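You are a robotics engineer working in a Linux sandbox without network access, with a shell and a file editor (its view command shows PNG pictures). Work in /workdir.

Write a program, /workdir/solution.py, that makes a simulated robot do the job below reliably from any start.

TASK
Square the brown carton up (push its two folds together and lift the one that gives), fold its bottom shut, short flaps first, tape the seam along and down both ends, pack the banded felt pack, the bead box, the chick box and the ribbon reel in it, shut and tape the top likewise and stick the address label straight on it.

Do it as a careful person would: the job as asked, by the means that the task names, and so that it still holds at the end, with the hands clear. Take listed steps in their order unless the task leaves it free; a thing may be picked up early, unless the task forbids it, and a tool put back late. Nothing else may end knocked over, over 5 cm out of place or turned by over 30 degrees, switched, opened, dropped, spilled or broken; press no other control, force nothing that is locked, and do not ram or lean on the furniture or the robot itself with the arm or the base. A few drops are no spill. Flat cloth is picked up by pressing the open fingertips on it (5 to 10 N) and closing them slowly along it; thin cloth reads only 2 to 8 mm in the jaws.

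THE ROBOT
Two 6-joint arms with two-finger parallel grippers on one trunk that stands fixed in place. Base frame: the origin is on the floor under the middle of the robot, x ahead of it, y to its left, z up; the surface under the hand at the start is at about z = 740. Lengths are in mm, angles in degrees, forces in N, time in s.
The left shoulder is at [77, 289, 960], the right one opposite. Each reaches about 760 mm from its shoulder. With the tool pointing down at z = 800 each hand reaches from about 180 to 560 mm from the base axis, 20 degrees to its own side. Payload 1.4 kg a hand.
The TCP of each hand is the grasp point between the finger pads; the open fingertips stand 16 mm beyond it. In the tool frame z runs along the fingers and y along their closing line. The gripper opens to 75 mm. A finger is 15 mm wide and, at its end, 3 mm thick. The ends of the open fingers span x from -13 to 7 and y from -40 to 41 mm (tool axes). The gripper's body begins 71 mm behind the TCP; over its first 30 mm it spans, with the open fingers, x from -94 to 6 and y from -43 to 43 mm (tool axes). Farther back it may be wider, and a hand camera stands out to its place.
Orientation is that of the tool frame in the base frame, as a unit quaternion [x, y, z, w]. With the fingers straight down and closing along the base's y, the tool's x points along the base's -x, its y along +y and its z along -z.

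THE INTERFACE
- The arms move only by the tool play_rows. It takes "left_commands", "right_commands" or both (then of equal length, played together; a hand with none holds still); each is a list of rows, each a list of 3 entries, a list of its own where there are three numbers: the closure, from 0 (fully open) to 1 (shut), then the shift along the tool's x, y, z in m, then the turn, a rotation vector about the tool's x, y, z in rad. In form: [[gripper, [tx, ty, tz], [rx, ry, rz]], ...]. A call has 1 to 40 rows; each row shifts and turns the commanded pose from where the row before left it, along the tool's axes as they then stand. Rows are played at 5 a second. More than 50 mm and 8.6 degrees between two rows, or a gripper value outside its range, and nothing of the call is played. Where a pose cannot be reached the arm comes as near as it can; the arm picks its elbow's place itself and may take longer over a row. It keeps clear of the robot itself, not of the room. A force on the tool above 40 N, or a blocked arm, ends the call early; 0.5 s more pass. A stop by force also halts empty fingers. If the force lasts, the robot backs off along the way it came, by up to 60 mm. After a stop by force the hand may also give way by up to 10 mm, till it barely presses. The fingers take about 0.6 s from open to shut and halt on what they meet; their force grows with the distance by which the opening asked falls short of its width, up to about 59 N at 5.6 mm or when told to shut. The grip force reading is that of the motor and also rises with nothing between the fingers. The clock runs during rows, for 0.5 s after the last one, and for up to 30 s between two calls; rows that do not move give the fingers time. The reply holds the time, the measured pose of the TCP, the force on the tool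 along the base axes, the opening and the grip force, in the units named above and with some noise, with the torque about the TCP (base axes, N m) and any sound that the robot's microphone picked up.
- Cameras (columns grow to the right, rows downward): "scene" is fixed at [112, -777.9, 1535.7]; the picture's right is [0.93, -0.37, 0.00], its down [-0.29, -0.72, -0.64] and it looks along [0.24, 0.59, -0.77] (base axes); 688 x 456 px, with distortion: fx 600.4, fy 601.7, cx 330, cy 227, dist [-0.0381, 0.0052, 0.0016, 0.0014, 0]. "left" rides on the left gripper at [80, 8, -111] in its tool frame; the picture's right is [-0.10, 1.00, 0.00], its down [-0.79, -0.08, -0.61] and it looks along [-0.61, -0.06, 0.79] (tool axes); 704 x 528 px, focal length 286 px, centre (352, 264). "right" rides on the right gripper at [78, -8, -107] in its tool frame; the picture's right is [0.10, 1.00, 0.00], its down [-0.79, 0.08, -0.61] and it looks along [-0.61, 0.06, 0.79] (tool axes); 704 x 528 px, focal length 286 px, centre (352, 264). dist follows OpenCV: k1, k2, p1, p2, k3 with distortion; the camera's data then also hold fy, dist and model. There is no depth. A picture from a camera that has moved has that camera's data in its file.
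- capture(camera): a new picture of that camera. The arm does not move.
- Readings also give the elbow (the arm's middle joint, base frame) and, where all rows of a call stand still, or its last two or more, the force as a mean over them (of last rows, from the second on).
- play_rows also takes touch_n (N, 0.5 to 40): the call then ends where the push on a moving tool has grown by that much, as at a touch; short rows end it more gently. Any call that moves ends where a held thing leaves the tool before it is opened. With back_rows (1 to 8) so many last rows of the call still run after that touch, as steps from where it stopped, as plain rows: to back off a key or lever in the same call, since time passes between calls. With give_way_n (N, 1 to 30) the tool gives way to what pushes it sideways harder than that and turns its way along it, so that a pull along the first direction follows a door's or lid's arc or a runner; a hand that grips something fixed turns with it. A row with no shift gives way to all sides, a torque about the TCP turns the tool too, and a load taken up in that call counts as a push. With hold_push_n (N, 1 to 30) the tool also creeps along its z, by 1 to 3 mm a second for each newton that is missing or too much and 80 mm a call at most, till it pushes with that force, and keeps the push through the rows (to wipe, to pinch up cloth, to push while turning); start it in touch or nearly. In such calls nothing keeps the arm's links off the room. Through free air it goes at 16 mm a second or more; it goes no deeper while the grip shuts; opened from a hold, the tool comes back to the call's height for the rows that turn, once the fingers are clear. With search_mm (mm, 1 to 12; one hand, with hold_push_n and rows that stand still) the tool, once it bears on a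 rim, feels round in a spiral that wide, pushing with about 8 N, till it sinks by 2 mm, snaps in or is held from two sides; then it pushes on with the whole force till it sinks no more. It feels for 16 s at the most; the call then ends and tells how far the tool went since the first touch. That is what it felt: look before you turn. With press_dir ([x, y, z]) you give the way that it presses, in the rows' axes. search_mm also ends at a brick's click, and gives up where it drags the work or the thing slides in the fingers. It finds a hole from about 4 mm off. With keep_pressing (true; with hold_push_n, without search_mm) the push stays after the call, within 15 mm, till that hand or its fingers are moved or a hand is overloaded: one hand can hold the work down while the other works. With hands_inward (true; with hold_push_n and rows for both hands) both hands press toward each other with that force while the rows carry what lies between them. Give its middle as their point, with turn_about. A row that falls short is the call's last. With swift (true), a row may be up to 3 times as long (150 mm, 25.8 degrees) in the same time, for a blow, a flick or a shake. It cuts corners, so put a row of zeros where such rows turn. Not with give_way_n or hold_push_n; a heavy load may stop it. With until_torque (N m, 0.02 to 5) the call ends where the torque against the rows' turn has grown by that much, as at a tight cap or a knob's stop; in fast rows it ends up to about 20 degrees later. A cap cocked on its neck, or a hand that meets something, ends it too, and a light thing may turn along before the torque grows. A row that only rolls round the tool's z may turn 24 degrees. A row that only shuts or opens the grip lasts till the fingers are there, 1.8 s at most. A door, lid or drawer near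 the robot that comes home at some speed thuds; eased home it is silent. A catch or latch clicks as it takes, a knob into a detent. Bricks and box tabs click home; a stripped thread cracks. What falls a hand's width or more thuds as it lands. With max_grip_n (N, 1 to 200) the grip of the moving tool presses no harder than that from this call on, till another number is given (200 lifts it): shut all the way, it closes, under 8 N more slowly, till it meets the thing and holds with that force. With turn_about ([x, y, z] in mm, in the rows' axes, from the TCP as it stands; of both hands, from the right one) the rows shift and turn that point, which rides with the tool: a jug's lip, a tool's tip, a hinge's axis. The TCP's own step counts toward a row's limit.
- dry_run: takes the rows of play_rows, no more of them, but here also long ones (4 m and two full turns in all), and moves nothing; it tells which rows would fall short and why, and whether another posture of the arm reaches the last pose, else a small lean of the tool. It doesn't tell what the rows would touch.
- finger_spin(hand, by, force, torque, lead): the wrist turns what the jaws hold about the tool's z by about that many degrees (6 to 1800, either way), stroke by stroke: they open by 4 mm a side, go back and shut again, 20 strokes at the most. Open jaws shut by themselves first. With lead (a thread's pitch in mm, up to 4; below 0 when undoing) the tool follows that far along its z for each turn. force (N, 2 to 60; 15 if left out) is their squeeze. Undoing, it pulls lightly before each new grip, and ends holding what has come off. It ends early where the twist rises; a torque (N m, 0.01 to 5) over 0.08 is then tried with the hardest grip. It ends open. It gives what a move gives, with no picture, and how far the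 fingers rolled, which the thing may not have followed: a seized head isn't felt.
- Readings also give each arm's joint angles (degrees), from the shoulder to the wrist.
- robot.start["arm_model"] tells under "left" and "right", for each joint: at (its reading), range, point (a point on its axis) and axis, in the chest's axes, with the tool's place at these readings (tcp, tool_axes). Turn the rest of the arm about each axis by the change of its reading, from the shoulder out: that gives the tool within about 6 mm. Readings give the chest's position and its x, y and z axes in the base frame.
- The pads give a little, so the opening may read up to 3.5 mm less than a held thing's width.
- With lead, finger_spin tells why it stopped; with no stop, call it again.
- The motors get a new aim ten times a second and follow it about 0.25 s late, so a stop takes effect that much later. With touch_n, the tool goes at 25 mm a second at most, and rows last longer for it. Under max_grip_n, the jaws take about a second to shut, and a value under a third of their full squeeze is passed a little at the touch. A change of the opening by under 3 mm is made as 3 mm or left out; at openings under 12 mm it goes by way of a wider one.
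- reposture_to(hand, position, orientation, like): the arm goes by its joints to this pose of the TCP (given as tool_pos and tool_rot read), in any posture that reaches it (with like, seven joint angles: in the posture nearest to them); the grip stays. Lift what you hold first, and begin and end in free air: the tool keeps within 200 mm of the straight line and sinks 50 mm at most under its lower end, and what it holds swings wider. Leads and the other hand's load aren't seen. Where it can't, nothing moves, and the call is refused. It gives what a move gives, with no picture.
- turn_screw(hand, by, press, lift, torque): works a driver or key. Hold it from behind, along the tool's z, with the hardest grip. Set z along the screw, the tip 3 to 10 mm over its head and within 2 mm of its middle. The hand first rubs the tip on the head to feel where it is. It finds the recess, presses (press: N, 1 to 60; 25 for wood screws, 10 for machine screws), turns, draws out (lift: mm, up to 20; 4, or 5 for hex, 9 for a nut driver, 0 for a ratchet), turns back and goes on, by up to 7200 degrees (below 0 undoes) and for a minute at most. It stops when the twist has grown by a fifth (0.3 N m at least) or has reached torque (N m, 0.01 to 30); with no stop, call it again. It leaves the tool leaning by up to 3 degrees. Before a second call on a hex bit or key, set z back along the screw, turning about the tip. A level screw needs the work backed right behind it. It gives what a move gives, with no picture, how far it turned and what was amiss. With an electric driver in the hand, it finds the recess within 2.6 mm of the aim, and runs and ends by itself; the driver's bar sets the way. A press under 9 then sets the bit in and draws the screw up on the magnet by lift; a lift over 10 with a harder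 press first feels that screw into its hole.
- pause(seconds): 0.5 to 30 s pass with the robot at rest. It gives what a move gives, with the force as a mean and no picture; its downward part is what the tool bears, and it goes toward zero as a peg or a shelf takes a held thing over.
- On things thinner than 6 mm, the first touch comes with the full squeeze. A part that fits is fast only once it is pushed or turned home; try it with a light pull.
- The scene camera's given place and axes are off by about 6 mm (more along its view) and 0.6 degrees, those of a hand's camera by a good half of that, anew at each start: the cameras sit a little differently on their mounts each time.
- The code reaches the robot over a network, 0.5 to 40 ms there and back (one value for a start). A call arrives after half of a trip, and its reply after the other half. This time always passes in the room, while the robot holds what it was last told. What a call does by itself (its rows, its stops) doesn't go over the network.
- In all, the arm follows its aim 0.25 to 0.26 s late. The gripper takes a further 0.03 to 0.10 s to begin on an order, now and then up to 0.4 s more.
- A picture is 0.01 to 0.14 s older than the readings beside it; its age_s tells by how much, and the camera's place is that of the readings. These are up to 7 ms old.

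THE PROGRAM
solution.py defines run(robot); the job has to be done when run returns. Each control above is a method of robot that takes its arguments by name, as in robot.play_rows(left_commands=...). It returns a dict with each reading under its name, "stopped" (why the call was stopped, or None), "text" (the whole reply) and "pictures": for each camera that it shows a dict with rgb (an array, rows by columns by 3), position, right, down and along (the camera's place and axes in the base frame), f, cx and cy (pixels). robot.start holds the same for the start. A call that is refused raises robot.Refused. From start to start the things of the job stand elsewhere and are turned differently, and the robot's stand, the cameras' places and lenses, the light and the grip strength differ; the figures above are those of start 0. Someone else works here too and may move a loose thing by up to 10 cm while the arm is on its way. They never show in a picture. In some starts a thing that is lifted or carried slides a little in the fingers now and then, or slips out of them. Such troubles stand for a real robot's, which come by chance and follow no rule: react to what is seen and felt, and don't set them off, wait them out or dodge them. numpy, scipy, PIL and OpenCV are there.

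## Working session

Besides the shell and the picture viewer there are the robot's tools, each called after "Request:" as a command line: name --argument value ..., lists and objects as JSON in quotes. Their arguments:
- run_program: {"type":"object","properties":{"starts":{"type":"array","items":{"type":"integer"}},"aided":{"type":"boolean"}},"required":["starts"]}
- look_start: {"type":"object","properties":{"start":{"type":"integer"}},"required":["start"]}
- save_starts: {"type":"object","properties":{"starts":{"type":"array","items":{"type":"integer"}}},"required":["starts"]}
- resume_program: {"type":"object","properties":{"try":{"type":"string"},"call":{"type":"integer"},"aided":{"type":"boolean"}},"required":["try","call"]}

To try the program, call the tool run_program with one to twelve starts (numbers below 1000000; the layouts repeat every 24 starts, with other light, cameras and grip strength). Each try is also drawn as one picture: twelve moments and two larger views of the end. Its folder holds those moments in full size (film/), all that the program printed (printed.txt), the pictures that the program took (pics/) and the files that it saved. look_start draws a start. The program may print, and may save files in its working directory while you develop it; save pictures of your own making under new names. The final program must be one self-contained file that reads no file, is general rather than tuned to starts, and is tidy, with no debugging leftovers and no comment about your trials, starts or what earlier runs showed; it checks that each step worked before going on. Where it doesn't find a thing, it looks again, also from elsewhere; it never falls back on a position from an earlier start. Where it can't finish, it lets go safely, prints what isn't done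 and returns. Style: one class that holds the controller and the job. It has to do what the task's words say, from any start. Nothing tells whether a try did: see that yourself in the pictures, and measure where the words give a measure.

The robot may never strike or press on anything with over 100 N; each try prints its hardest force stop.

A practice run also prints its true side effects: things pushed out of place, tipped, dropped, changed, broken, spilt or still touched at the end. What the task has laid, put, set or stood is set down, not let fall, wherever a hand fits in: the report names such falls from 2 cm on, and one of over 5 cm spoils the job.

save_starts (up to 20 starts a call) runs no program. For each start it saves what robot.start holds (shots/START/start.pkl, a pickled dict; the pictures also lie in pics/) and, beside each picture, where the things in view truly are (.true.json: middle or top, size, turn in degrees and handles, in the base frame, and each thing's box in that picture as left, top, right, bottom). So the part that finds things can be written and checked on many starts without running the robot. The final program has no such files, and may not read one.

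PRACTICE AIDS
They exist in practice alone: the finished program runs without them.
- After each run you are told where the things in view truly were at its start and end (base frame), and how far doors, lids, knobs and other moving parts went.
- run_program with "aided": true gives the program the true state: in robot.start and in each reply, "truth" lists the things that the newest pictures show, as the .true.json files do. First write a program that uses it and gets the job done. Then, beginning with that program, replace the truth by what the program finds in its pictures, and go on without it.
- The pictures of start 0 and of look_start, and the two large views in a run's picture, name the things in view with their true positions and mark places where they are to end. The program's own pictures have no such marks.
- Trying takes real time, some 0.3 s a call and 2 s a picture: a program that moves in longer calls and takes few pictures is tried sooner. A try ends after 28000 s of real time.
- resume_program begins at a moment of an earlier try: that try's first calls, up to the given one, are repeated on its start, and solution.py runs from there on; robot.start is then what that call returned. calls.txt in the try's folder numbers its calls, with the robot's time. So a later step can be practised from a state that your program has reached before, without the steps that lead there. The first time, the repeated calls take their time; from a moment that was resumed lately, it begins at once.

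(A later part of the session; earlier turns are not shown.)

```bash
cd /workdir; ls -R runs/003_start0 | head -70; cat runs/003_start0/calls.txt | cut -c1-300; grep -v "^left_\|^chest\|^{'name" runs/003_start0/printed.txt | cut -c1-420
```

```text
runs/003_start0:
calls.txt
film
film.png
pics
printed.txt
solution.py

runs/003_start0/film:
00_0s.png
01_0s.png
02_6s.png
03_6s.png
04_6s.png
05_12s.png
06_12s.png
07_14s.png
08_14s.png
09_14s.png
10_14s.png
11_14s.png

runs/003_start0/pics:
000_left.json
000_left.png
000_right.json
000_right.png
000_scene.json
000_scene.png
009_right.json
009_right.png
012_scene.json
012_scene.png
1 1.1 s play_rows
2 2.3 s play_rows
3 4.8 s play_rows
4 5.9 s play_rows
5 8.4 s play_rows
6 11.9 s play_rows
7 11.9 s capture
8 11.9 s dry_run
9 14.4 s pause
10 14.5 s capture
/workdir/runs/003_start0 ['.link', 'solution.py', 'printed.txt', 'pics'] ['Refused', 'start']
----- still stopped: None pics: [] keys ['stopped', 't', 'left_tool_pos', 'left_tool_rot', 'left_force', 'left_mean force', 'left_moment', 'left_grip_width', 'left_grip_force', 'left_joint angles', 'left_elbow', 'right_tool_pos', 'right_tool_rot', 'right_force', 'right_mean force', 'right_moment', 'right_grip_width', 'right_grip_force', 'right_joint angles', 'right_elbow', "right joints allow a turn about the tool's 
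t: 1.1
right_tool_pos: [325.3, -223.3, 986.6]
right_tool_rot: [0.0, 1.0, 0.002, 0.0]
right_force: [0.8, -0.4, -0.1]
right_mean force: [-0.2, -0.01, 0.05]
right_moment: [0.03, 0.0, 0.02]
right_grip_width: 75.0
right_grip_force: 0.1
right_joint angles: [13.8, 10.1, 0.0, 92.1, 77.8, 89.8, 13.8]
right_elbow: [124.1, -284.0, 1220.1]
right joints allow a turn about the tool's z of: [110.0, -140.0]
0.8783895969390869
----- still stopped: None pics: [] keys ['stopped', 't', 'left_tool_pos', 'left_tool_rot', 'left_force', 'left_mean force', 'left_moment', 'left_grip_width', 'left_grip_force', 'left_joint angles', 'left_elbow', 'right_tool_pos', 'right_tool_rot', 'right_force', 'right_mean force', 'right_moment', 'right_grip_width', 'right_grip_force', 'right_joint angles', 'right_elbow', "right joints allow a turn about the tool's 
t: 2.3
right_tool_pos: [325.3, -223.3, 986.6]
right_tool_rot: [0.0, 1.0, 0.002, 0.0]
right_force: [-0.3, 1.1, -0.4]
right_mean force: [0.51, -0.16, 0.32]
right_moment: [0.01, -0.01, -0.02]
right_grip_width: 75.0
right_grip_force: 0.1
right_joint angles: [13.8, 10.1, 0.0, 92.1, 77.8, 89.8, 13.8]
right_elbow: [124.1, -284.0, 1220.1]
right joints allow a turn about the tool's z of: [110.0, -140.0]
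1.7975437641143799
----- -y 200 stopped: None pics: [] keys ['stopped', 't', 'left_tool_pos', 'left_tool_rot', 'left_force', 'left_moment', 'left_grip_width', 'left_grip_force', 'left_joint angles', 'left_elbow', 'right_tool_pos', 'right_tool_rot', 'right_force', 'right_moment', 'right_grip_width', 'right_grip_force', 'right_joint angles', 'right_elbow', "right joints allow a turn about the tool's z of", 'chest position', 'chest axes',
t: 4.8
right_tool_pos: [323.9, -423.5, 985.6]
right_tool_rot: [0.0, 1.0, -0.004, -0.001]
right_force: [-1.6, 0.9, 0.0]
right_moment: [-0.06, -0.01, 0.01]
right_grip_width: 75.0
right_grip_force: 0.1
right_joint angles: [-21.6, 13.0, 0.0, 88.8, 78.1, 90.5, -21.6]
right_elbow: [134.1, -329.1, 1217.1]
right joints allow a turn about the tool's z of: [150.0, -100.0]
3.743384599685669
----- still stopped: None pics: [] keys ['stopped', 't', 'left_tool_pos', 'left_tool_rot', 'left_force', 'left_mean force', 'left_moment', 'left_grip_width', 'left_grip_force', 'left_joint angles', 'left_elbow', 'right_tool_pos', 'right_tool_rot', 'right_force', 'right_mean force', 'right_moment', 'right_grip_width', 'right_grip_force', 'right_joint angles', 'right_elbow', "right joints allow a turn about the tool's 
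t: 5.9
right_tool_pos: [324.0, -423.5, 985.6]
right_tool_rot: [0.001, 1.0, -0.004, -0.001]
right_force: [-1.2, 0.9, -1.3]
right_mean force: [-0.67, 0.71, -0.47]
right_moment: [-0.01, -0.01, 0.01]
right_grip_width: 75.0
right_grip_force: 0.0
right_joint angles: [-21.7, 13.0, 0.0, 88.9, 78.1, 90.4, -21.6]
right_elbow: [134.1, -329.1, 1217.1]
right joints allow a turn about the tool's z of: [150.0, -100.0]
4.8694727420806885
----- +x 100 stopped: None pics: [] keys ['stopped', 't', 'left_tool_pos', 'left_tool_rot', 'left_force', 'left_moment', 'left_grip_width', 'left_grip_force', 'left_joint angles', 'left_elbow', 'right_tool_pos', 'right_tool_rot', 'right_force', 'right_moment', 'right_grip_width', 'right_grip_force', 'right_joint angles', 'right_elbow', 'right hand out of reach, approached as far as the arm can', "right joints allow a
t: 8.4
right_tool_pos: [417.5, -425.0, 986.3]
right_tool_rot: [-0.002, 1.0, -0.003, 0.002]
right_force: [-0.3, 0.5, 0.1]
right_moment: [-0.03, -0.04, 0.01]
right_grip_width: 75.0
right_grip_force: 0.1
right_joint angles: [-17.2, 35.2, 0.0, 56.9, 87.6, 90.3, -17.3]
right_elbow: [225.0, -351.0, 1175.9]
right hand out of reach, approached as far as the arm can: row 10 (row 10: joint 4 at its end (1 is at the shoulder); short by 6.0 mm and 0.0 degrees)
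right joints allow a turn about the tool's z of: [140.0, -100.0]
7.406876087188721
----- -y 150 down 75 stopped: None pics: [] keys ['stopped', 't', 'left_tool_pos', 'left_tool_rot', 'left_force', 'left_moment', 'left_grip_width', 'left_grip_force', 'left_joint angles', 'left_elbow', 'right_tool_pos', 'right_tool_rot', 'right_force', 'right_moment', 'right_grip_width', 'right_grip_force', 'right_joint angles', 'right_elbow', "right joints allow a turn about the tool's z of", 'chest position', 'ches
t: 11.9
right_tool_pos: [419.2, -573.0, 911.5]
right_tool_rot: [0.0, 1.0, -0.004, 0.0]
right_force: [-2.8, 1.8, -1.7]
right_moment: [-0.02, 0.02, -0.01]
right_grip_width: 75.0
right_grip_force: 0.0
right_joint angles: [-34.0, 55.3, 0.0, 38.9, 85.5, 90.4, -34.0]
right_elbow: [257.1, -431.8, 1109.9]
right joints allow a turn about the tool's z of: [20.0, -80.0]
10.01906132698059
----- cap stopped: None pics: ['right'] keys ['stopped', 'taken', 'truth', 'pictures']
taken
11.186508417129517
{'stopped': None, 'text': 'right hand would fall short: row 1 (row 1: joint 4 at its end (1 is at the shoulder); short by 290.0 mm and 0.0 degrees; no clear posture reaches the last pose from here)', 'right hand would fall short': 'row 1 (row 1: joint 4 at its end (1 is at the shoulder); short by 290.0 mm and 0.0 degrees; no clear posture reaches the last pose from here)', 'truth': [{'name': 'brown carton', 'centre':
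11.332035779953003
----- pause stopped: None pics: [] keys ['stopped', 't', 'left_tool_pos', 'left_tool_rot', 'left_force', 'left_mean force', 'left_moment', 'left_grip_width', 'left_grip_force', 'left_joint angles', 'left_elbow', 'right_tool_pos', 'right_tool_rot', 'right_force', 'right_mean force', 'right_moment', 'right_grip_width', 'right_grip_force', 'right_joint angles', 'right_elbow', 'chest position', 'chest axes', 'truth', 'pi
t: 14.4
right_tool_pos: [419.5, -573.1, 911.7]
right_tool_rot: [0.0, 1.0, -0.004, 0.0]
right_force: [-1.1, 1.4, -1.0]
right_mean force: [-0.94, 0.85, -0.29]
right_moment: [-0.04, 0.01, -0.06]
right_grip_width: 75.0
right_grip_force: 0.1
right_joint angles: [-34.0, 55.3, 0.0, 38.9, 85.5, 90.4, -33.9]
right_elbow: [257.1, -431.8, 1109.9]
12.98806118965149
----- cap stopped: None pics: ['scene'] keys ['stopped', 'taken', 'truth', 'pictures']
taken
13.66661286354065
```

View /workdir/runs/003_start0/film.png

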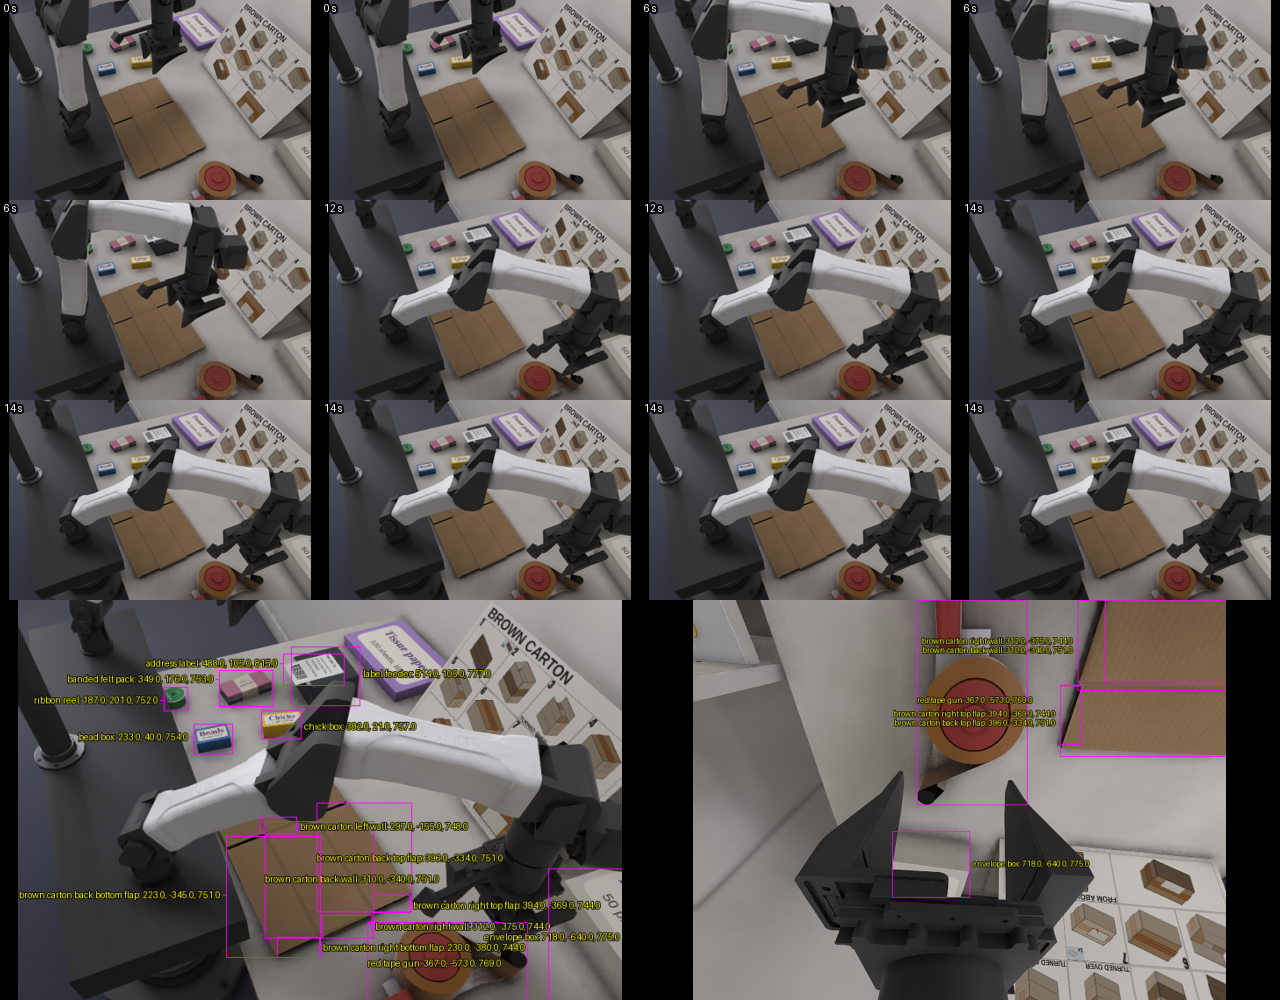

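```bash
cd /workdir; cat > lib.py <<'EOF'
import numpy as np, cv2, pickle, time
from scipy.spatial.transform import Rotation as Rot
A=lambda *v: np.array(v,float)
def unit(v):
    v=np.asarray(v,float); return v/np.linalg.norm(v)
def rot(axis,deg): return Rot.from_rotvec(unit(axis)*np.radians(deg)).as_matrix()
X,Y,Z=np.eye(3)
DOWN=np.diag([-1.,1,-1])
def frame(z,x):
    z=unit(z); x=unit(np.asarray(x,float)-z*np.dot(x,z)); return np.column_stack([x,np.cross(z,x),z])
def down(yaw=0,pitch=0,roll=0):
    "tool down; yaw about base z; pitch>0: fingers point ahead (of the yawed frame); roll>0: fingers point to the left"
    return rot(Z,yaw)@rot(Y,-pitch)@rot(X,roll)@DOWN
def angle(Ra,Rb): return np.degrees(Rot.from_matrix(Ra.T@Rb).magnitude())
SIDE={'left':1,'right':-1}
L1,L2,BEND,L3,OFF=264.0,252.2,13.76,73.9,A(44.0,0,166.4)
LO=A(-148,-88,2,-88,2,-118); HI=A(173,118,175,88,178,118)
def fk(hand,q,pts=False):
    s=SIDE[hand]; Rz=rot(Z,-s*q[0]); base=A(60,300*s,960)
    p2=base+Rz@A(20,0,0); p3=p2+Rz@rot(Y,q[1])@A(0,0,L1); p4=p3+Rz@rot(Y,q[1]+q[2]-BEND)@A(0,0,L2)
    R4=Rz@rot(Y,q[1]+q[2]+q[3]); w=p4+R4@A(0,0,L3)
    R=R4@rot(X,-s*(q[4]-90))@rot(Z,-s*q[5]); p=w+R@OFF
    return (p,R,[p2,p3,p4,w]) if pts else (p,R)
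def ik(hand,p,R):
    "joint angles and the margin (deg) to the nearest limit; (None,-99) out of reach"
    s=SIDE[hand]; w=p-R@OFF-A(60,300*s,960); az=np.degrees(np.arctan2(w[1],w[0])); Rz=rot(Z,az)
    w=Rz.T@w; M=Rz.T@R; z=M[:,2]
    pit=np.degrees(np.arctan2(z[0],z[2]))
    if pit<-60: pit+=360
    a5=np.degrees(np.arcsin(np.clip(-z[1],-1,1)))
    N=rot(X,a5).T@rot(Y,pit).T@M; a6=np.degrees(np.arctan2(N[1,0],N[0,0]))
    r=w[0]-20-L3*np.sin(np.radians(pit)); h=w[2]-L3*np.cos(np.radians(pit)); d=np.hypot(r,h)
    c=(d*d-L1*L1-L2*L2)/(2*L1*L2)
    if abs(c)>1: return None,-99
    e=np.degrees(np.arccos(c)); q2=np.degrees(np.arctan2(r,h)-np.arctan2(L2*np.sin(np.radians(e)),L1+L2*c))
    q=A(-s*az,q2,e+BEND,pit-q2-e-BEND,90-s*a5,-s*a6)
    return q,float(min((q-LO).min(),(HI-q).min(),e-10))
def cam_of(pic):
    R=np.column_stack([pic['right'],pic['down'],pic['along']]); u,_,v=np.linalg.svd(R); return np.array(pic['position'],float),u@v
def project(pic,P,pose=None):
    c,R=pose or cam_of(pic); Q=(np.atleast_2d(P)-c)@R; x,y=Q[:,0]/Q[:,2],Q[:,1]/Q[:,2]
    if 'dist' in pic:
        k1,k2,p1,p2,k3=pic['dist']; r=x*x+y*y; g=1+k1*r+k2*r*r+k3*r**3
        x,y=x*g+2*p1*x*y+p2*(r+2*x*x),y*g+p1*(r+2*y*y)+2*p2*x*y
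    return np.column_stack([pic['cx']+pic['f']*x,pic['cy']+pic.get('fy',pic['f'])*y])
def rays(pic,uv,pose=None):
    c,R=pose or cam_of(pic); uv=np.atleast_2d(np.asarray(uv,float))
    K=np.array([[pic['f'],0,pic['cx']],[0,pic.get('fy',pic['f']),pic['cy']],[0,0,1]])
    n=cv2.undistortPoints(uv[:,None],K,np.array(pic.get('dist',np.zeros(5)),float))[:,0]
    return c,np.column_stack([n,np.ones(len(n))])@R.T
def on_plane(pic,uv,z,pose=None):
    c,d=rays(pic,uv,pose); return c+d*((z-c[2])/d[:,2])[:,None]
CAMP={'left':A(80,8,-111),'right':A(78,-8,-107)}
CAMR={'left':np.column_stack([[-.0995,.995,0],[-.7866,-.0787,-.6124],[-.6094,-.0609,.7905]]),'right':np.column_stack([[.0995,.995,0],[-.7866,.0787,-.6124],[-.6094,.0609,.7905]])}
def f0(v): return '['+' '.join('%.0f'%x for x in np.ravel(v))+']'
def f1(v): return '['+' '.join('%.1f'%x for x in np.ravel(v))+']'
def f2(v): return '['+' '.join('%.2f'%x for x in np.ravel(v))+']'
class Rig:
    def __init__(s,robot):
        s.robot=robot; s.r=robot.start; s.n=0
        s.cmd={h:s.pose(h) for h in SIDE}
        s.grip={h:(1.0 if s.r[h+'_grip_force']>3 else float(np.clip(1-s.r[h+'_grip_width']/75,0,1))) for h in SIDE}
        s.truth={t['name']:t for t in s.r.get('truth',[])}; s.verbose=True
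    def pose(s,h): return np.array(s.r[h+'_tool_pos'],float),Rot.from_quat(s.r[h+'_tool_rot']).as_matrix()
    def q(s,h): return np.delete(np.array(s.r[h+'_joint angles'],float),2)
    def force(s,h): return np.array(s.r.get(h+'_mean force',s.r[h+'_force']),float)
    def note(s,r):
        for t in r.get('truth',[]): s.truth[t['name']]=t
    def rows(s,h,way,mm,deg):
        p,R=s.cmd[h]; g=s.grip[h]; out=[]
        for w in way:
            p1=p if w[0] is None else np.array(w[0],float); R1=R if len(w)<2 or w[1] is None else w[1]; g1=w[2] if len(w)>2 else g
            out.append((p,R,p1,R1,g1,max(1,int(np.ceil(max(np.linalg.norm(p1-p)/mm,angle(R,R1)/deg)-1e-6))))); p,R,g=p1,R1,g1
        return out
    def move(s,left=None,right=None,mm=30,deg=6,tag='',**kw):
        ways={h:(w if isinstance(w,list) else [w]) for h,w in (('left',left),('right',right)) if w is not None}
        segs={h:s.rows(h,w,mm,deg) for h,w in ways.items()}
        ns=max(len(v) for v in segs.values()); tr={h:[] for h in ways}
        for i in range(ns):
            n=max(v[i][5] for v in segs.values() if i<len(v))
            for h,v in segs.items():
                p,R,p1,R1,g,_=v[i] if i<len(v) else (v[-1][2],v[-1][3],v[-1][2],v[-1][3],v[-1][4],1)
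                rv=Rot.from_matrix(R.T@R1).as_rotvec()
                tr[h]+=[(p+(p1-p)*k/n,R@Rot.from_rotvec(rv*k/n).as_matrix(),g) for k in range(1,n+1)]
        for h in tr:
            m=[ik(h,p,R)[1] for p,R,g in tr[h]]
            if min(m)<0: k=int(np.argmin(m)); print('  !! IK',h,tag,'row',k,'of',len(m),f0(tr[h][k][0]),ik(h,*tr[h][k][:2]))
        N=len(next(iter(tr.values())))
        for a in range(0,N,40):
            cmds={}
            for h in tr:
                p,R=s.cmd[h]; rows=[]
                for p1,R1,g in tr[h][a:a+40]:
                    rows.append([float(g),(R.T@(p1-p)/1000).tolist(),Rot.from_matrix(R.T@R1).as_rotvec().tolist()]); p,R=p1,R1
                cmds[h+'_commands']=rows; s.cmd[h]=(p,R); s.grip[h]=g
            s.r=s.robot.play_rows(**cmds,**kw); s.note(s.r)
            extra=[k for k in s.r if not k.startswith(('left_','right_','chest','left joints','right joints')) and k not in('t','text','stopped','truth','pictures')]
            if s.verbose or s.r['stopped'] or extra:
                print('%6.1f %s'%(s.r['t'],tag),*['%s p%s e%s %.1f° F%s w%.1f'%(h[0].upper(),f0(s.pose(h)[0]),f1(s.pose(h)[0]-s.cmd[h][0]),angle(s.pose(h)[1],s.cmd[h][1]),f0(s.force(h)),s.r[h+'_grip_width']) for h in tr],s.r['stopped'] or '',*['{%s: %s}'%(k,s.r[k]) for k in extra])
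            if s.r['stopped'] or any('reach' in k for k in extra):
                for h in tr: s.cmd[h]=s.pose(h)
                if s.r['stopped']: return s.r['stopped']
        return None
    def go(s,h,*way,**kw): return s.move(**{h:list(way)},**kw)
    def by(s,h,d,**kw): return s.go(h,(s.cmd[h][0]+np.array(d,float),),**kw)
    def jaws(s,h,g,n=3,**kw): return s.go(h,*[(None,None,g)]*n,**kw)
    def snap(s,cam,name=None):
        r=s.robot.capture(camera=cam); s.note(r); pic=r['pictures'][cam]
        if name:
            cv2.imwrite(name+'.png',pic['rgb'][...,::-1]); pickle.dump(dict(pic=pic,truth=r.get('truth'),r={k:v for k,v in s.r.items() if k not in('pictures','truth')}),open(name+'.pkl','wb'))
        return pic
    def carton(s):
        return ' '.join('%s:%.0f'%(''.join(w[0] for w in n.split()[2:]),t['now']) for n,t in sorted(s.truth.items()) if 'now' in t)+' | '+str({k:v for k,v in s.truth.get('brown carton',{}).items() if k in('centre','yaw','tilt')})
def view(h,target,d,dist,row=150,near=None):
    "tool pose whose camera sees target along d at picture row `row`; best IK margin"
    best=None; v=unit(CAMR[h]@A(0,(row-264)/286,1)); d=unit(d)
    R0=Rot.align_vectors([d],[v])[0].as_matrix()
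    for a in range(0,360,5):
        R=rot(d,a)@R0; p=target-d*dist-R@CAMP[h]; q,m=ik(h,p,R)
        if m>2:
            low=min((p+R@A(*c))[2] for c in [(0,40,16),(0,-40,16),(-94,43,-71),(-94,-43,-71),(95,0,-110),(-100,0,-200)])
            sc=min(m,20)-0.1*abs(q[5])-0.05*abs(q[4]-90)-max(0,830-low)
            if best is None or sc>best[0]: best=(sc,p,R,q,low)
    return best
EOF
python3 -c "
from lib import *
for i in (0,5,7):
    s=pickle.load(open(f'shots/{i}/start.pkl','rb'))
    for h in SIDE:
        q=np.delete(s['arm_model'][h]['at'],2); p,R=fk(h,q)
        print(h,f1(p-s[h+'_tool_pos']),angle(R,Rot.from_quat(s[h+'_tool_rot']).as_matrix()),f1(ik(h,p,R)[0]-q))
        c,Rc=cam_of(s['pictures'][h]); print('   cam',f1(R.T@(c-p)),f2((R.T@Rc).T))
q=A(20,30,60,40,50,30)
for h in SIDE: print(ik(h,*fk(h,q)))
for tg,d,dist in [((370,-573,770),(0,0,-1),300),((470,-600,770),(0,0,-1),170),((470,-600,770),(0.3,-1,-1),200),((470,-600,770),(1,-0.5,-1),200),((470,-600,770),(-0.5,-0.5,-1),200),((470,-600,770),(0.3,0.5,-1),200),((300,-580,770),(0,0,-1),170),((300,-580,770),(0,-1,-1),200)]:
    b=view('right',A(*tg),A(*d),dist); print(tg,d,b and (f0(b[1]),f0(b[3]),b[4]))
"
```

```text
left [0.1 -0.0 -0.1] 0.06542349586916399 [0.0 0.0 -0.0 0.0 0.0 0.0]
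   cam [80.9 8.6 -111.5] [-0.10 1.00 -0.00 -0.79 -0.08 -0.61 -0.61 -0.06 0.79]
right [-0.2 0.0 0.0] 0.059174134334683305 [0.0 -0.0 0.0 -0.0 0.0 0.0]
   cam [78.4 -8.2 -107.8] [0.10 1.00 -0.00 -0.79 0.08 -0.61 -0.61 0.06 0.79]
left [0.0 -0.0 0.1] 0.03145010518049212 [0.0 0.0 0.0 -0.0 0.0 0.0]
   cam [80.7 8.6 -111.4] [-0.10 1.00 -0.00 -0.79 -0.08 -0.61 -0.61 -0.06 0.79]
right [0.0 -0.1 0.2] 0.05230381581204085 [0.0 -0.0 0.0 0.0 0.0 0.0]
   cam [81.2 -8.0 -111.3] [0.10 1.00 0.00 -0.79 0.08 -0.61 -0.61 0.06 0.79]
left [0.0 0.1 0.1] 0.0581998696123488 [0.0 0.0 -0.0 -0.0 0.0 0.0]
   cam [80.1 7.4 -111.2] [-0.10 1.00 0.00 -0.79 -0.08 -0.61 -0.61 -0.06 0.79]
right [0.0 0.3 0.1] 0.06373213753236318 [-0.0 -0.0 0.0 -0.0 0.0 -0.0]
   cam [79.7 -7.2 -111.3] [0.10 1.00 0.00 -0.79 0.08 -0.61 -0.61 0.06 0.79]
(array([20., 30., 60., 40., 50., 30.]), 36.240000000000045)
(array([20., 30., 60., 40., 50., 30.]), 36.240000000000045)
(370, -573, 770) (0, 0, -1) ('[382 -529 946]', '[-23 24 88 66 106 -91]', np.float64(929.0306046166005))
(470, -600, 770) (0, 0, -1) ('[486 -557 816]', '[-21 60 57 63 106 -85]', np.float64(799.0306046166005))
(470, -600, 770) (0.3, -1, -1) ('[477 -572 853]', '[-27 46 71 45 116 31]', np.float64(832.3355861196172))
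(470, -600, 770) (1, -0.5, -1) ('[446 -591 854]', '[-40 33 94 22 82 -2]', np.float64(836.73072935302))
(470, -600, 770) (-0.5, -0.5, -1) ('[472 -593 858]', '[-34 60 41 82 109 111]', np.float64(839.913426124773))
(470, -600, 770) (0.3, 0.5, -1) ('[462 -594 858]', '[-36 53 55 70 75 -101]', np.float64(839.0003009858672))
(300, -580, 770) (0, 0, -1) ('[344 -568 816]', '[-34 51 73 66 102 -42]', np.float64(799.0306046166005))
(300, -580, 770) (0, -1, -1) ('[317 -557 853]', '[-36 21 110 35 118 36]', np.float64(830.7089963944952))
```

```bash
cd /workdir; cat > solution.py <<'EOF'
import sys; sys.path.insert(0,'/workdir')
from lib import *
def run(robot):
    g=Rig(robot); g.verbose=False
    def shot(h,tg,d,dist,name,row=150):
        b=view(h,A(*tg),A(*d),dist,row)
        if b is None: print('none',name); return
        p,R=g.cmd[h]
        g.go(h,(A(p[0],p[1],max(p[2],900)),),(A(b[1][0],b[1][1],max(b[1][2],900)),b[2]),(b[1],b[2]),tag=name); g.snap(h,name)
    g.go('right',(A(350,-500,950),))
    shot('right',(370,-573,770),(0,0,-1),300,'g0')
    shot('right',(490,-610,770),(0,0,-1),185,'g1')
    shot('right',(490,-610,770),(0.3,0.6,-1),170,'g2')
    shot('right',(490,-610,770),(1,-0.5,-1),170,'g3')
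    shot('right',(490,-610,770),(0.3,-1,-1),170,'g4')
    shot('right',(330,-590,770),(0,-1,-1),190,'g5')
    shot('right',(330,-590,770),(0.2,0.8,-1),190,'g6')
    shot('right',(315,-450,745),(0.2,1,-0.8),190,'c0')
    shot('right',(310,-300,745),(0,0,-1),330,'c1')
    shot('right',(640,-250,880),(1,0,-0.7),300,'b0')
    shot('left',(450,105,815),(1,0,-0.7),190,'l0')
    shot('left',(470,105,815),(0.3,-1,-0.6),190,'l1')
    shot('left',(300,-80,745),(0.3,-1,-0.8),190,'c2')
EOF
cat > tile.py <<'EOF'
import sys,cv2,numpy as np
# tile.py out cols scale files...
out,cols,sc=sys.argv[1],int(sys.argv[2]),float(sys.argv[3])
ims=[]
for f in sys.argv[4:]:
    crop=None
    if ':' in f: f,c=f.split(':'); crop=list(map(int,c.split(',')))
    im=cv2.imread(f)
    if im is None: print('missing',f); continue
    if crop: im=im[crop[1]:crop[3],crop[0]:crop[2]]
    im=np.clip(255*(im/255.)**0.8,0,255).astype(np.uint8)
    im=cv2.resize(im,None,fx=sc,fy=sc,interpolation=cv2.INTER_CUBIC if sc>1 else cv2.INTER_AREA)
    cv2.putText(im,f.split('/')[-1][:-4],(4,14),0,0.5,(0,255,255),1); ims.append(im)
H=max(i.shape[0] for i in ims); W=max(i.shape[1] for i in ims)
rows=-(-len(ims)//cols); G=np.zeros((rows*H,cols*W,3),np.uint8)
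for k,i in enumerate(ims): G[k//cols*H:k//cols*H+i.shape[0],k%cols*W:k%cols*W+i.shape[1]]=i
cv2.imwrite('/workdir/v/'+out+'.png',G)
EOF
```

```text
(no output)
```

Request:
run_program --starts '[0]' --aided true

```text
start 0: the program ran to its end; ended at 49 s after 27 calls; force stops 0; side effects: none; picture: runs/004_start0/film.png
truly, at the start (base frame, mm): brown carton middle [300.0, -190.0, 742.0], turned -86.0 degrees; banded felt pack middle [349.0, 176.0, 753.0], turned -172.0 degrees; brown carton inside top [258.0, -193.0, 818.0], turned -86.0 degrees; bead box middle [233.0, 40.0, 754.0], turned -6.0 degrees; chick box middle [382.0, 21.0, 757.0], turned -13.0 degrees; ribbon reel middle [187.0, 201.0, 752.0], turned 100.0 degrees; address label middle [488.0, 105.0, 815.0], turned -90.0 degrees; brown carton left wall middle [297.0, -155.0, 748.0], turned to 2.0 degrees (shut 90.0, open 0.0); brown carton front top flap middle [386.0, -184.0, 742.0], turned to 0.0 degrees (shut 90.0, open 0.0); brown carton left top flap middle [380.0, -149.0, 748.0], turned to 0.0 degrees (shut 90.0, open 0.0); brown carton back wall middle [310.0, -340.0, 751.0], turned to 178.0 degrees (shut 90.0, open 0.0); brown carton back top flap middle [396.0, -334.0, 751.0], turned to 0.0 degrees (shut 90.0, open 0.0); brown carton left bottom flap middle [215.0, -160.0, 748.0], turned to 0.0 degrees (shut 90.0, open 0.0); brown carton front bottom flap middle [214.0, -196.0, 742.0], turned to 0.0 degrees (shut 90.0, open 0.0); brown carton back bottom flap middle [223.0, -345.0, 751.0], turned to 0.0 degrees (shut 90.0, open 0.0); brown carton right wall middle [312.0, -375.0, 744.0], turned to 2.0 degrees (shut 90.0, open 0.0)
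truly, at the end (base frame, mm): brown carton middle [300.0, -190.0, 742.0], turned -86.0 degrees; banded felt pack middle [349.0, 176.0, 753.0], turned -172.0 degrees; brown carton inside top [258.0, -193.0, 818.0], turned -86.0 degrees; bead box middle [233.0, 40.0, 754.0], turned -6.0 degrees; chick box middle [382.0, 21.0, 757.0], turned -13.0 degrees; address label middle [488.0, 105.0, 815.0], turned -90.0 degrees; brown carton left wall middle [297.0, -155.0, 748.0], turned to 2.0 degrees (shut 90.0, open 0.0); brown carton left top flap middle [380.0, -149.0, 748.0], turned to 0.0 degrees (shut 90.0, open 0.0); brown carton left bottom flap middle [215.0, -160.0, 748.0], turned to 0.0 degrees (shut 90.0, open 0.0); brown carton front top flap middle [386.0, -184.0, 742.0], turned to 0.0 degrees (shut 90.0, open 0.0); brown carton front bottom flap middle [214.0, -196.0, 742.0], turned to 0.0 degrees (shut 90.0, open 0.0); label feeder middle [514.0, 105.0, 777.0], turned -90.0 degrees; leaflet middle [727.0, -270.0, 873.0], turned -90.0 degrees; brown carton back wall middle [310.0, -340.0, 751.0], turned to 178.0 degrees (shut 90.0, open 0.0); brown carton back top flap middle [396.0, -334.0, 751.0], turned to 0.0 degrees (shut 90.0, open 0.0); brown carton back bottom flap middle [223.0, -345.0, 751.0], turned to 0.0 degrees (shut 90.0, open 0.0)
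truly, parts that move: brown carton left wall turns from 90 (shut) to 0 (open) degrees: 2 at the start, 2 to 2 on the way, 2 at the end; brown carton front top flap turns from 90 (shut) to 0 (open) degrees: 0 at the start, 0 to 0 on the way, 0 at the end; brown carton left top flap turns from 90 (shut) to 0 (open) degrees: 0 at the start, 0 to 0 on the way, 0 at the end; brown carton back wall turns from 90 (shut) to 0 (open) degrees: 178 at the start, 178 to 178 on the way, 178 at the end; brown carton back top flap turns from 90 (shut) to 0 (open) degrees: 0 at the start, 0 to 0 on the way, 0 at the end; brown carton left bottom flap turns from 90 (shut) to 0 (open) degrees: 0 at the start, 0 to 0 on the way, 0 at the end; brown carton front bottom flap turns from 90 (shut) to 0 (open) degrees: 0 at the start, 0 to 0 on the way, 0 at the end; brown carton back bottom flap turns from 90 (shut) to 0 (open) degrees: 0 at the start, 0 to 0 on the way, 0 at the end
  !! IK right g2 row 8 of 12 [485 -595 900] (array([ -36.18682197,   66.0561752 ,   19.75552668,   93.39830741,
         71.37244715, -106.54325375]), -5.398307414478964)
  !! IK right g3 row 2 of 23 [485 -595 900] (array([ -36.18682197,   66.0561752 ,   19.75552668,   93.39830741,
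         71.37244715, -106.54325375]), -5.398307414478992)
  12.3 g3 R p[483 -593 893] e[-5.8 10.5 58.4] 96.7° F[-2 2 -1] w75.0  {right hand out of reach, approached as far as the arm can: row 3 (row 3: joint 4 at its end (1 is at the shoulder); short by 5.0 mm and 0.0 degrees)}
  !! IK right g4 row 0 of 29 [483 -593 900] (array([ -36.14147856,   63.69958844,   24.42723512,   91.17467633,
         71.51220595, -106.30673309]), -3.1746763276780285)
  !! IK right g6 row 27 of 30 [335 -598 900] (array([ -49.079112  ,   44.12197725,   61.79412719,   90.17197136,
         72.27958627, -114.08389797]), -2.1719713598358226)
  27.6 g6 R p[337 -597 902] e[1.9 0.8 52.9] 3.2° F[-0 0 1] w75.0  {right hand out of reach, approached as far as the arm can: row 28 (row 28: joint 4 at its end (1 is at the shoulder); short by 2.0 mm and 3.0 degrees)}
```

```bash
cd /workdir/runs/004_start0; python3 ../../tile.py a 2 1 g0.png g1.png g2.png g4.png g5.png g6.png;  python3 ../../tile.py b 2 1 c0.png c1.png c2.png b0.png l0.png l1.png
```

```text
(no output)
```

View /workdir/v/a.png

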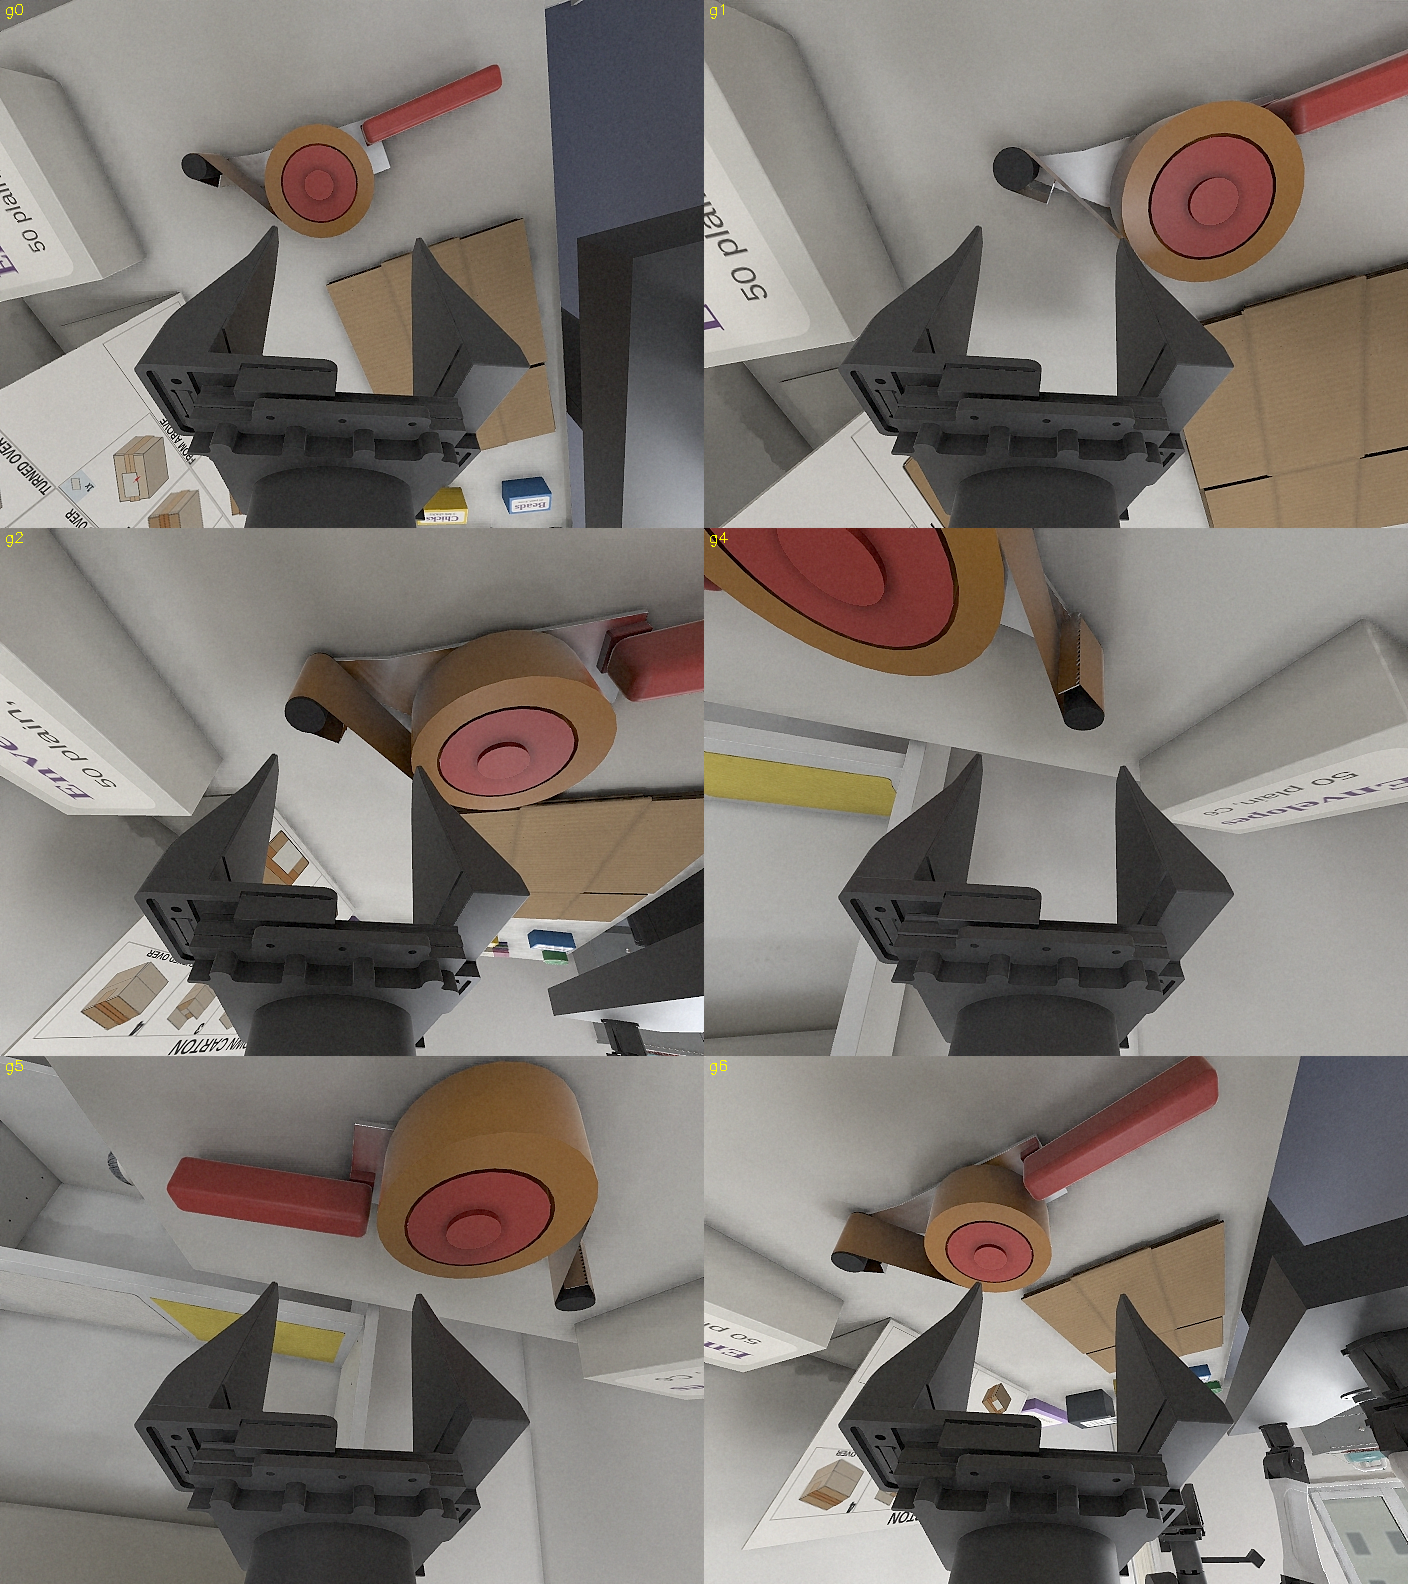

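View /workdir/v/b.png

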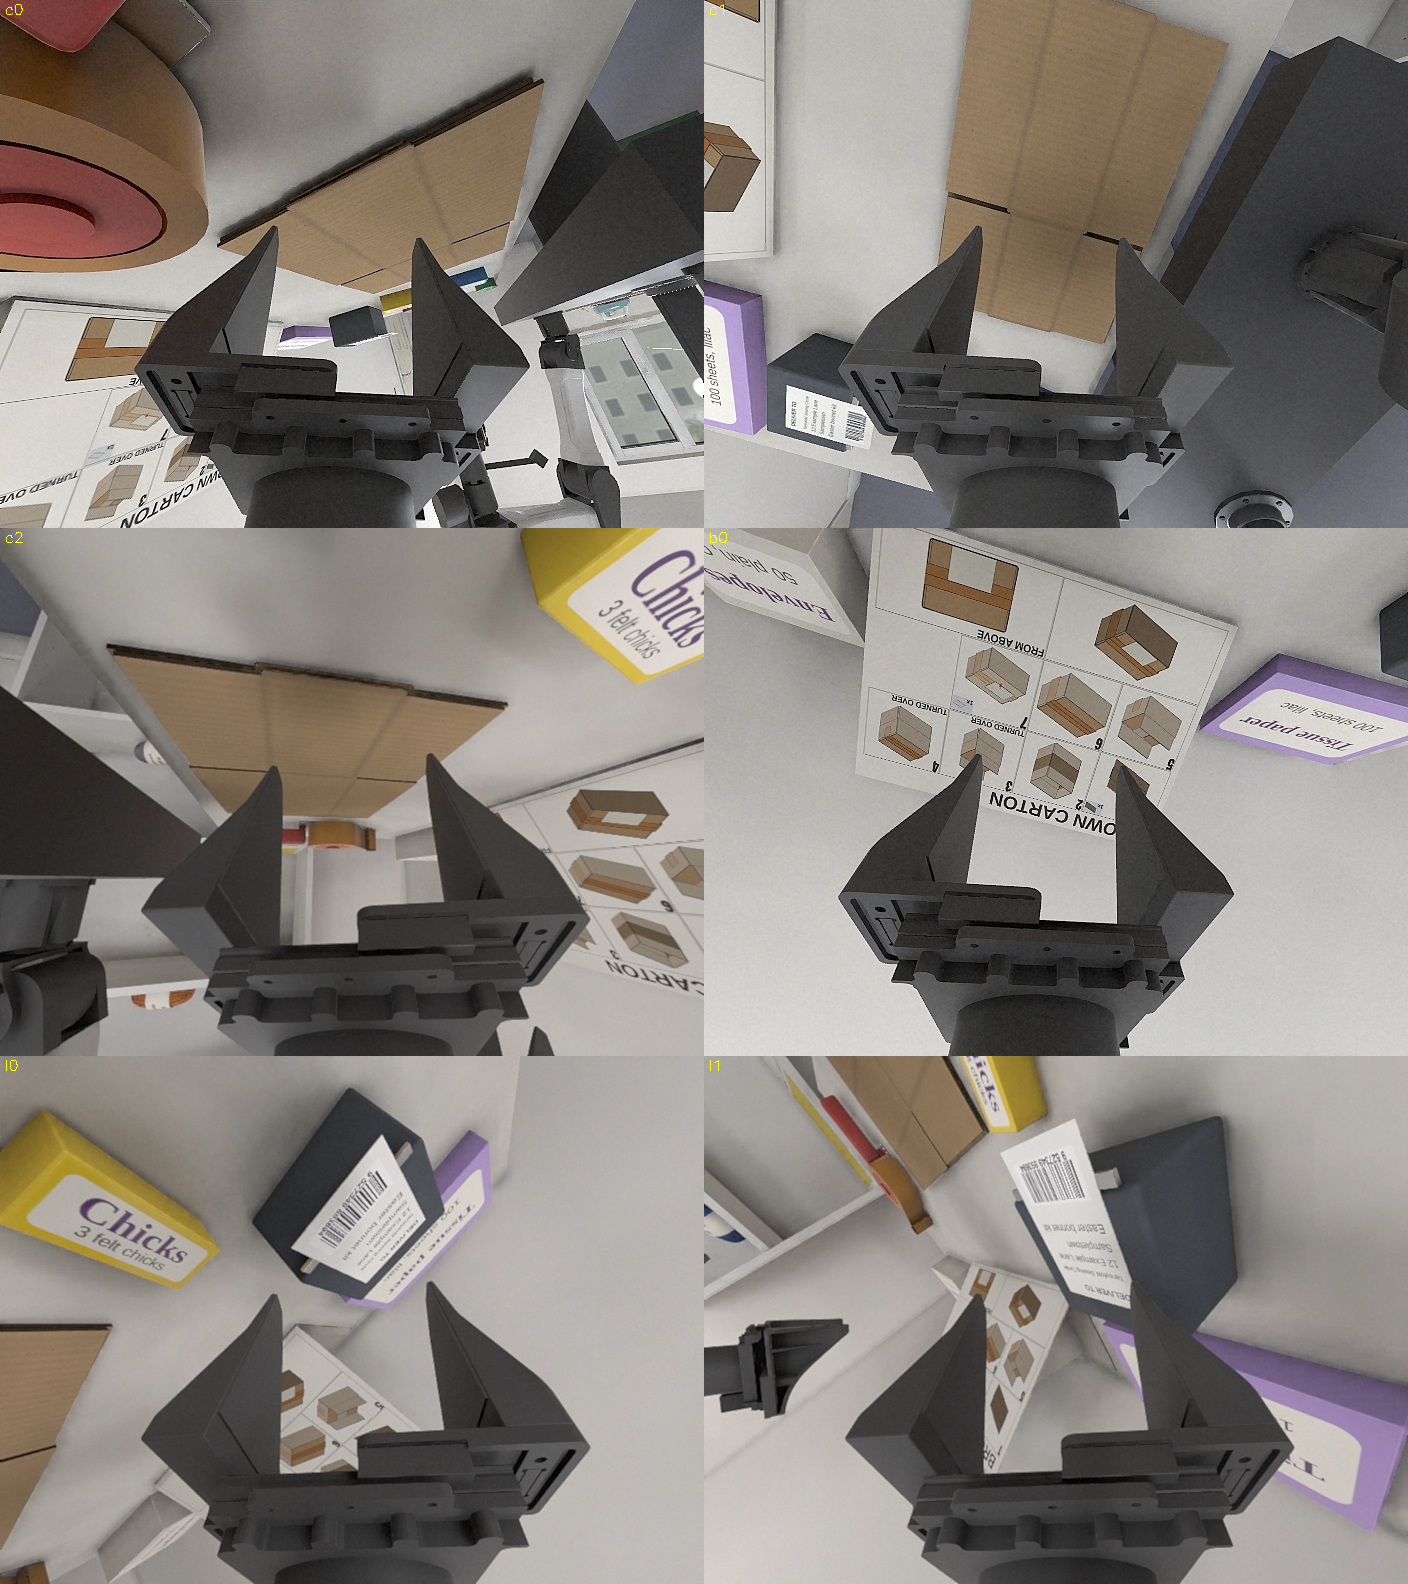

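```bash
cd /workdir/runs/004_start0; python3 ../../tile.py a 2 3.5 g1.png:270,110,470,270 g2.png:260,100,460,260 g4.png:270,50,470,210 g3.png:250,60,450,220; cat > /workdir/ortho.py <<'EOF'
import sys; sys.path.insert(0,'/workdir')
from lib import *
def ortho(pic,z,x0,x1,y0,y1,res=1.0,pose=None,grid=50):
    # picture: up = +x, left = +y
    xs=np.arange(x1,x0,-res); ys=np.arange(y1,y0,-res); Yg,Xg=np.meshgrid(ys,xs)
    uv=project(pic,np.column_stack([Xg.ravel(),Yg.ravel(),np.full(Xg.size,z)]),pose).astype(np.float32)
    im=cv2.remap(pic['rgb'][...,::-1].copy(),uv[:,0].reshape(Xg.shape),uv[:,1].reshape(Xg.shape),cv2.INTER_CUBIC)
    if grid:
        for x in range(int(np.ceil(x0/grid))*grid,int(x1),grid):
            r=int((x1-x)/res); cv2.line(im,(0,r),(im.shape[1],r),(255,255,0),1); cv2.putText(im,str(x),(2,r-2),0,0.4,(0,255,255),1)
        for y in range(int(np.ceil(y0/grid))*grid,int(y1),grid):
            c=int((y1-y)/res); cv2.line(im,(c,0),(c,im.shape[0]),(255,255,0),1); cv2.putText(im,str(y),(c+2,12),0,0.4,(0,255,255),1)
    return im
EOF
python3 -c "
import sys; sys.path.insert(0,'/workdir')
from ortho import *
ims=[]
for n,z in (('g0',794),('g0',742),('g1',794)):
    d=pickle.load(open(n+'.pkl','rb')); ims.append(ortho(d['pic'],z,200,540,-660,-490,0.4))
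cv2.imwrite('/workdir/v/b.png',np.hstack(ims))
for n in ('g0','b0','l0','l1'):
  d=pickle.load(open(n+'.pkl','rb'))
  for t in d['truth']:
    if 'carton' not in t['name'] and 'box' not in t['name']: print(t)
"
```

```text
{'name': 'banded felt pack', 'centre': [349.0, 176.0, 753.0], 'size': [111.0, 53.0, 26.0], 'yaw': -172.0, 'tilt': 0, 'foot_top_z': [740.0, 766.0]}
{'name': 'ribbon reel', 'centre': [187.0, 201.0, 752.0], 'size': [54.0, 54.0, 24.0], 'yaw': 100.0, 'tilt': 0, 'foot_top_z': [740.0, 764.0]}
{'name': 'address label', 'centre': [488.0, 105.0, 815.0], 'size': [76.0, 114.0, 0.0], 'yaw': -90.0, 'tilt': 0, 'foot_top_z': [814.0, 816.0]}
{'name': 'red tape gun', 'centre': [367.0, -573.0, 769.0], 'size': [307.0, 125.0, 58.0], 'yaw': 5.0, 'tilt': 0, 'foot_top_z': [740.0, 798.0], 'handles': [[275.0, -598.0, 769.0]]}
{'name': 'label feeder', 'centre': [514.0, 105.0, 777.0], 'size': [120.0, 118.0, 75.0], 'yaw': -90.0, 'tilt': 0, 'foot_top_z': [740.0, 815.0]}
{'name': 'banded felt pack', 'centre': [349.0, 176.0, 753.0], 'size': [111.0, 53.0, 26.0], 'yaw': -172.0, 'tilt': 0, 'foot_top_z': [740.0, 766.0]}
{'name': 'ribbon reel', 'centre': [187.0, 201.0, 752.0], 'size': [54.0, 54.0, 24.0], 'yaw': 100.0, 'tilt': 0, 'foot_top_z': [740.0, 764.0]}
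{'name': 'address label', 'centre': [488.0, 105.0, 815.0], 'size': [76.0, 114.0, 0.0], 'yaw': -90.0, 'tilt': 0, 'foot_top_z': [814.0, 816.0]}
{'name': 'leaflet', 'centre': [727.0, -270.0, 873.0], 'size': [420.0, 193.0, 265.0], 'yaw': -90.0, 'tilt': 0, 'foot_top_z': [740.0, 1005.0]}
{'name': 'label feeder', 'centre': [514.0, 105.0, 777.0], 'size': [120.0, 118.0, 75.0], 'yaw': -90.0, 'tilt': 0, 'foot_top_z': [740.0, 815.0]}
{'name': 'banded felt pack', 'centre': [349.0, 176.0, 753.0], 'size': [111.0, 53.0, 26.0], 'yaw': -172.0, 'tilt': 0, 'foot_top_z': [740.0, 766.0]}
{'name': 'ribbon reel', 'centre': [187.0, 201.0, 752.0], 'size': [54.0, 54.0, 24.0], 'yaw': 100.0, 'tilt': 0, 'foot_top_z': [740.0, 764.0]}
{'name': 'address label', 'centre': [488.0, 105.0, 815.0], 'size': [76.0, 114.0, 0.0], 'yaw': -90.0, 'tilt': 0, 'foot_top_z': [814.0, 816.0]}
{'name': 'label feeder', 'centre': [514.0, 105.0, 777.0], 'size': [120.0, 118.0, 75.0], 'yaw': -90.0, 'tilt': 0, 'foot_top_z': [740.0, 815.0]}
{'name': 'leaflet', 'centre': [727.0, -270.0, 873.0], 'size': [420.0, 193.0, 265.0], 'yaw': -90.0, 'tilt': 0, 'foot_top_z': [740.0, 1005.0]}
{'name': 'tissue paper ream', 'centre': [728.0, 140.0, 755.0], 'size': [250.0, 170.0, 30.0], 'yaw': -87.0, 'tilt': 0, 'foot_top_z': [740.0, 770.0]}
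{'name': 'banded felt pack', 'centre': [349.0, 176.0, 753.0], 'size': [111.0, 53.0, 26.0], 'yaw': -172.0, 'tilt': 0, 'foot_top_z': [740.0, 766.0]}
{'name': 'ribbon reel', 'centre': [187.0, 201.0, 752.0], 'size': [54.0, 54.0, 24.0], 'yaw': 100.0, 'tilt': 0, 'foot_top_z': [740.0, 764.0]}
{'name': 'address label', 'centre': [488.0, 105.0, 815.0], 'size': [76.0, 114.0, 0.0], 'yaw': -90.0, 'tilt': 0, 'foot_top_z': [814.0, 816.0]}
{'name': 'label feeder', 'centre': [514.0, 105.0, 777.0], 'size': [120.0, 118.0, 75.0], 'yaw': -90.0, 'tilt': 0, 'foot_top_z': [740.0, 815.0]}
{'name': 'tissue paper ream', 'centre': [728.0, 140.0, 755.0], 'size': [250.0, 170.0, 30.0], 'yaw': -87.0, 'tilt': 0, 'foot_top_z': [740.0, 770.0]}
{'name': 'leaflet', 'centre': [727.0, -270.0, 873.0], 'size': [420.0, 193.0, 265.0], 'yaw': -90.0, 'tilt': 0, 'foot_top_z': [740.0, 1005.0]}
```

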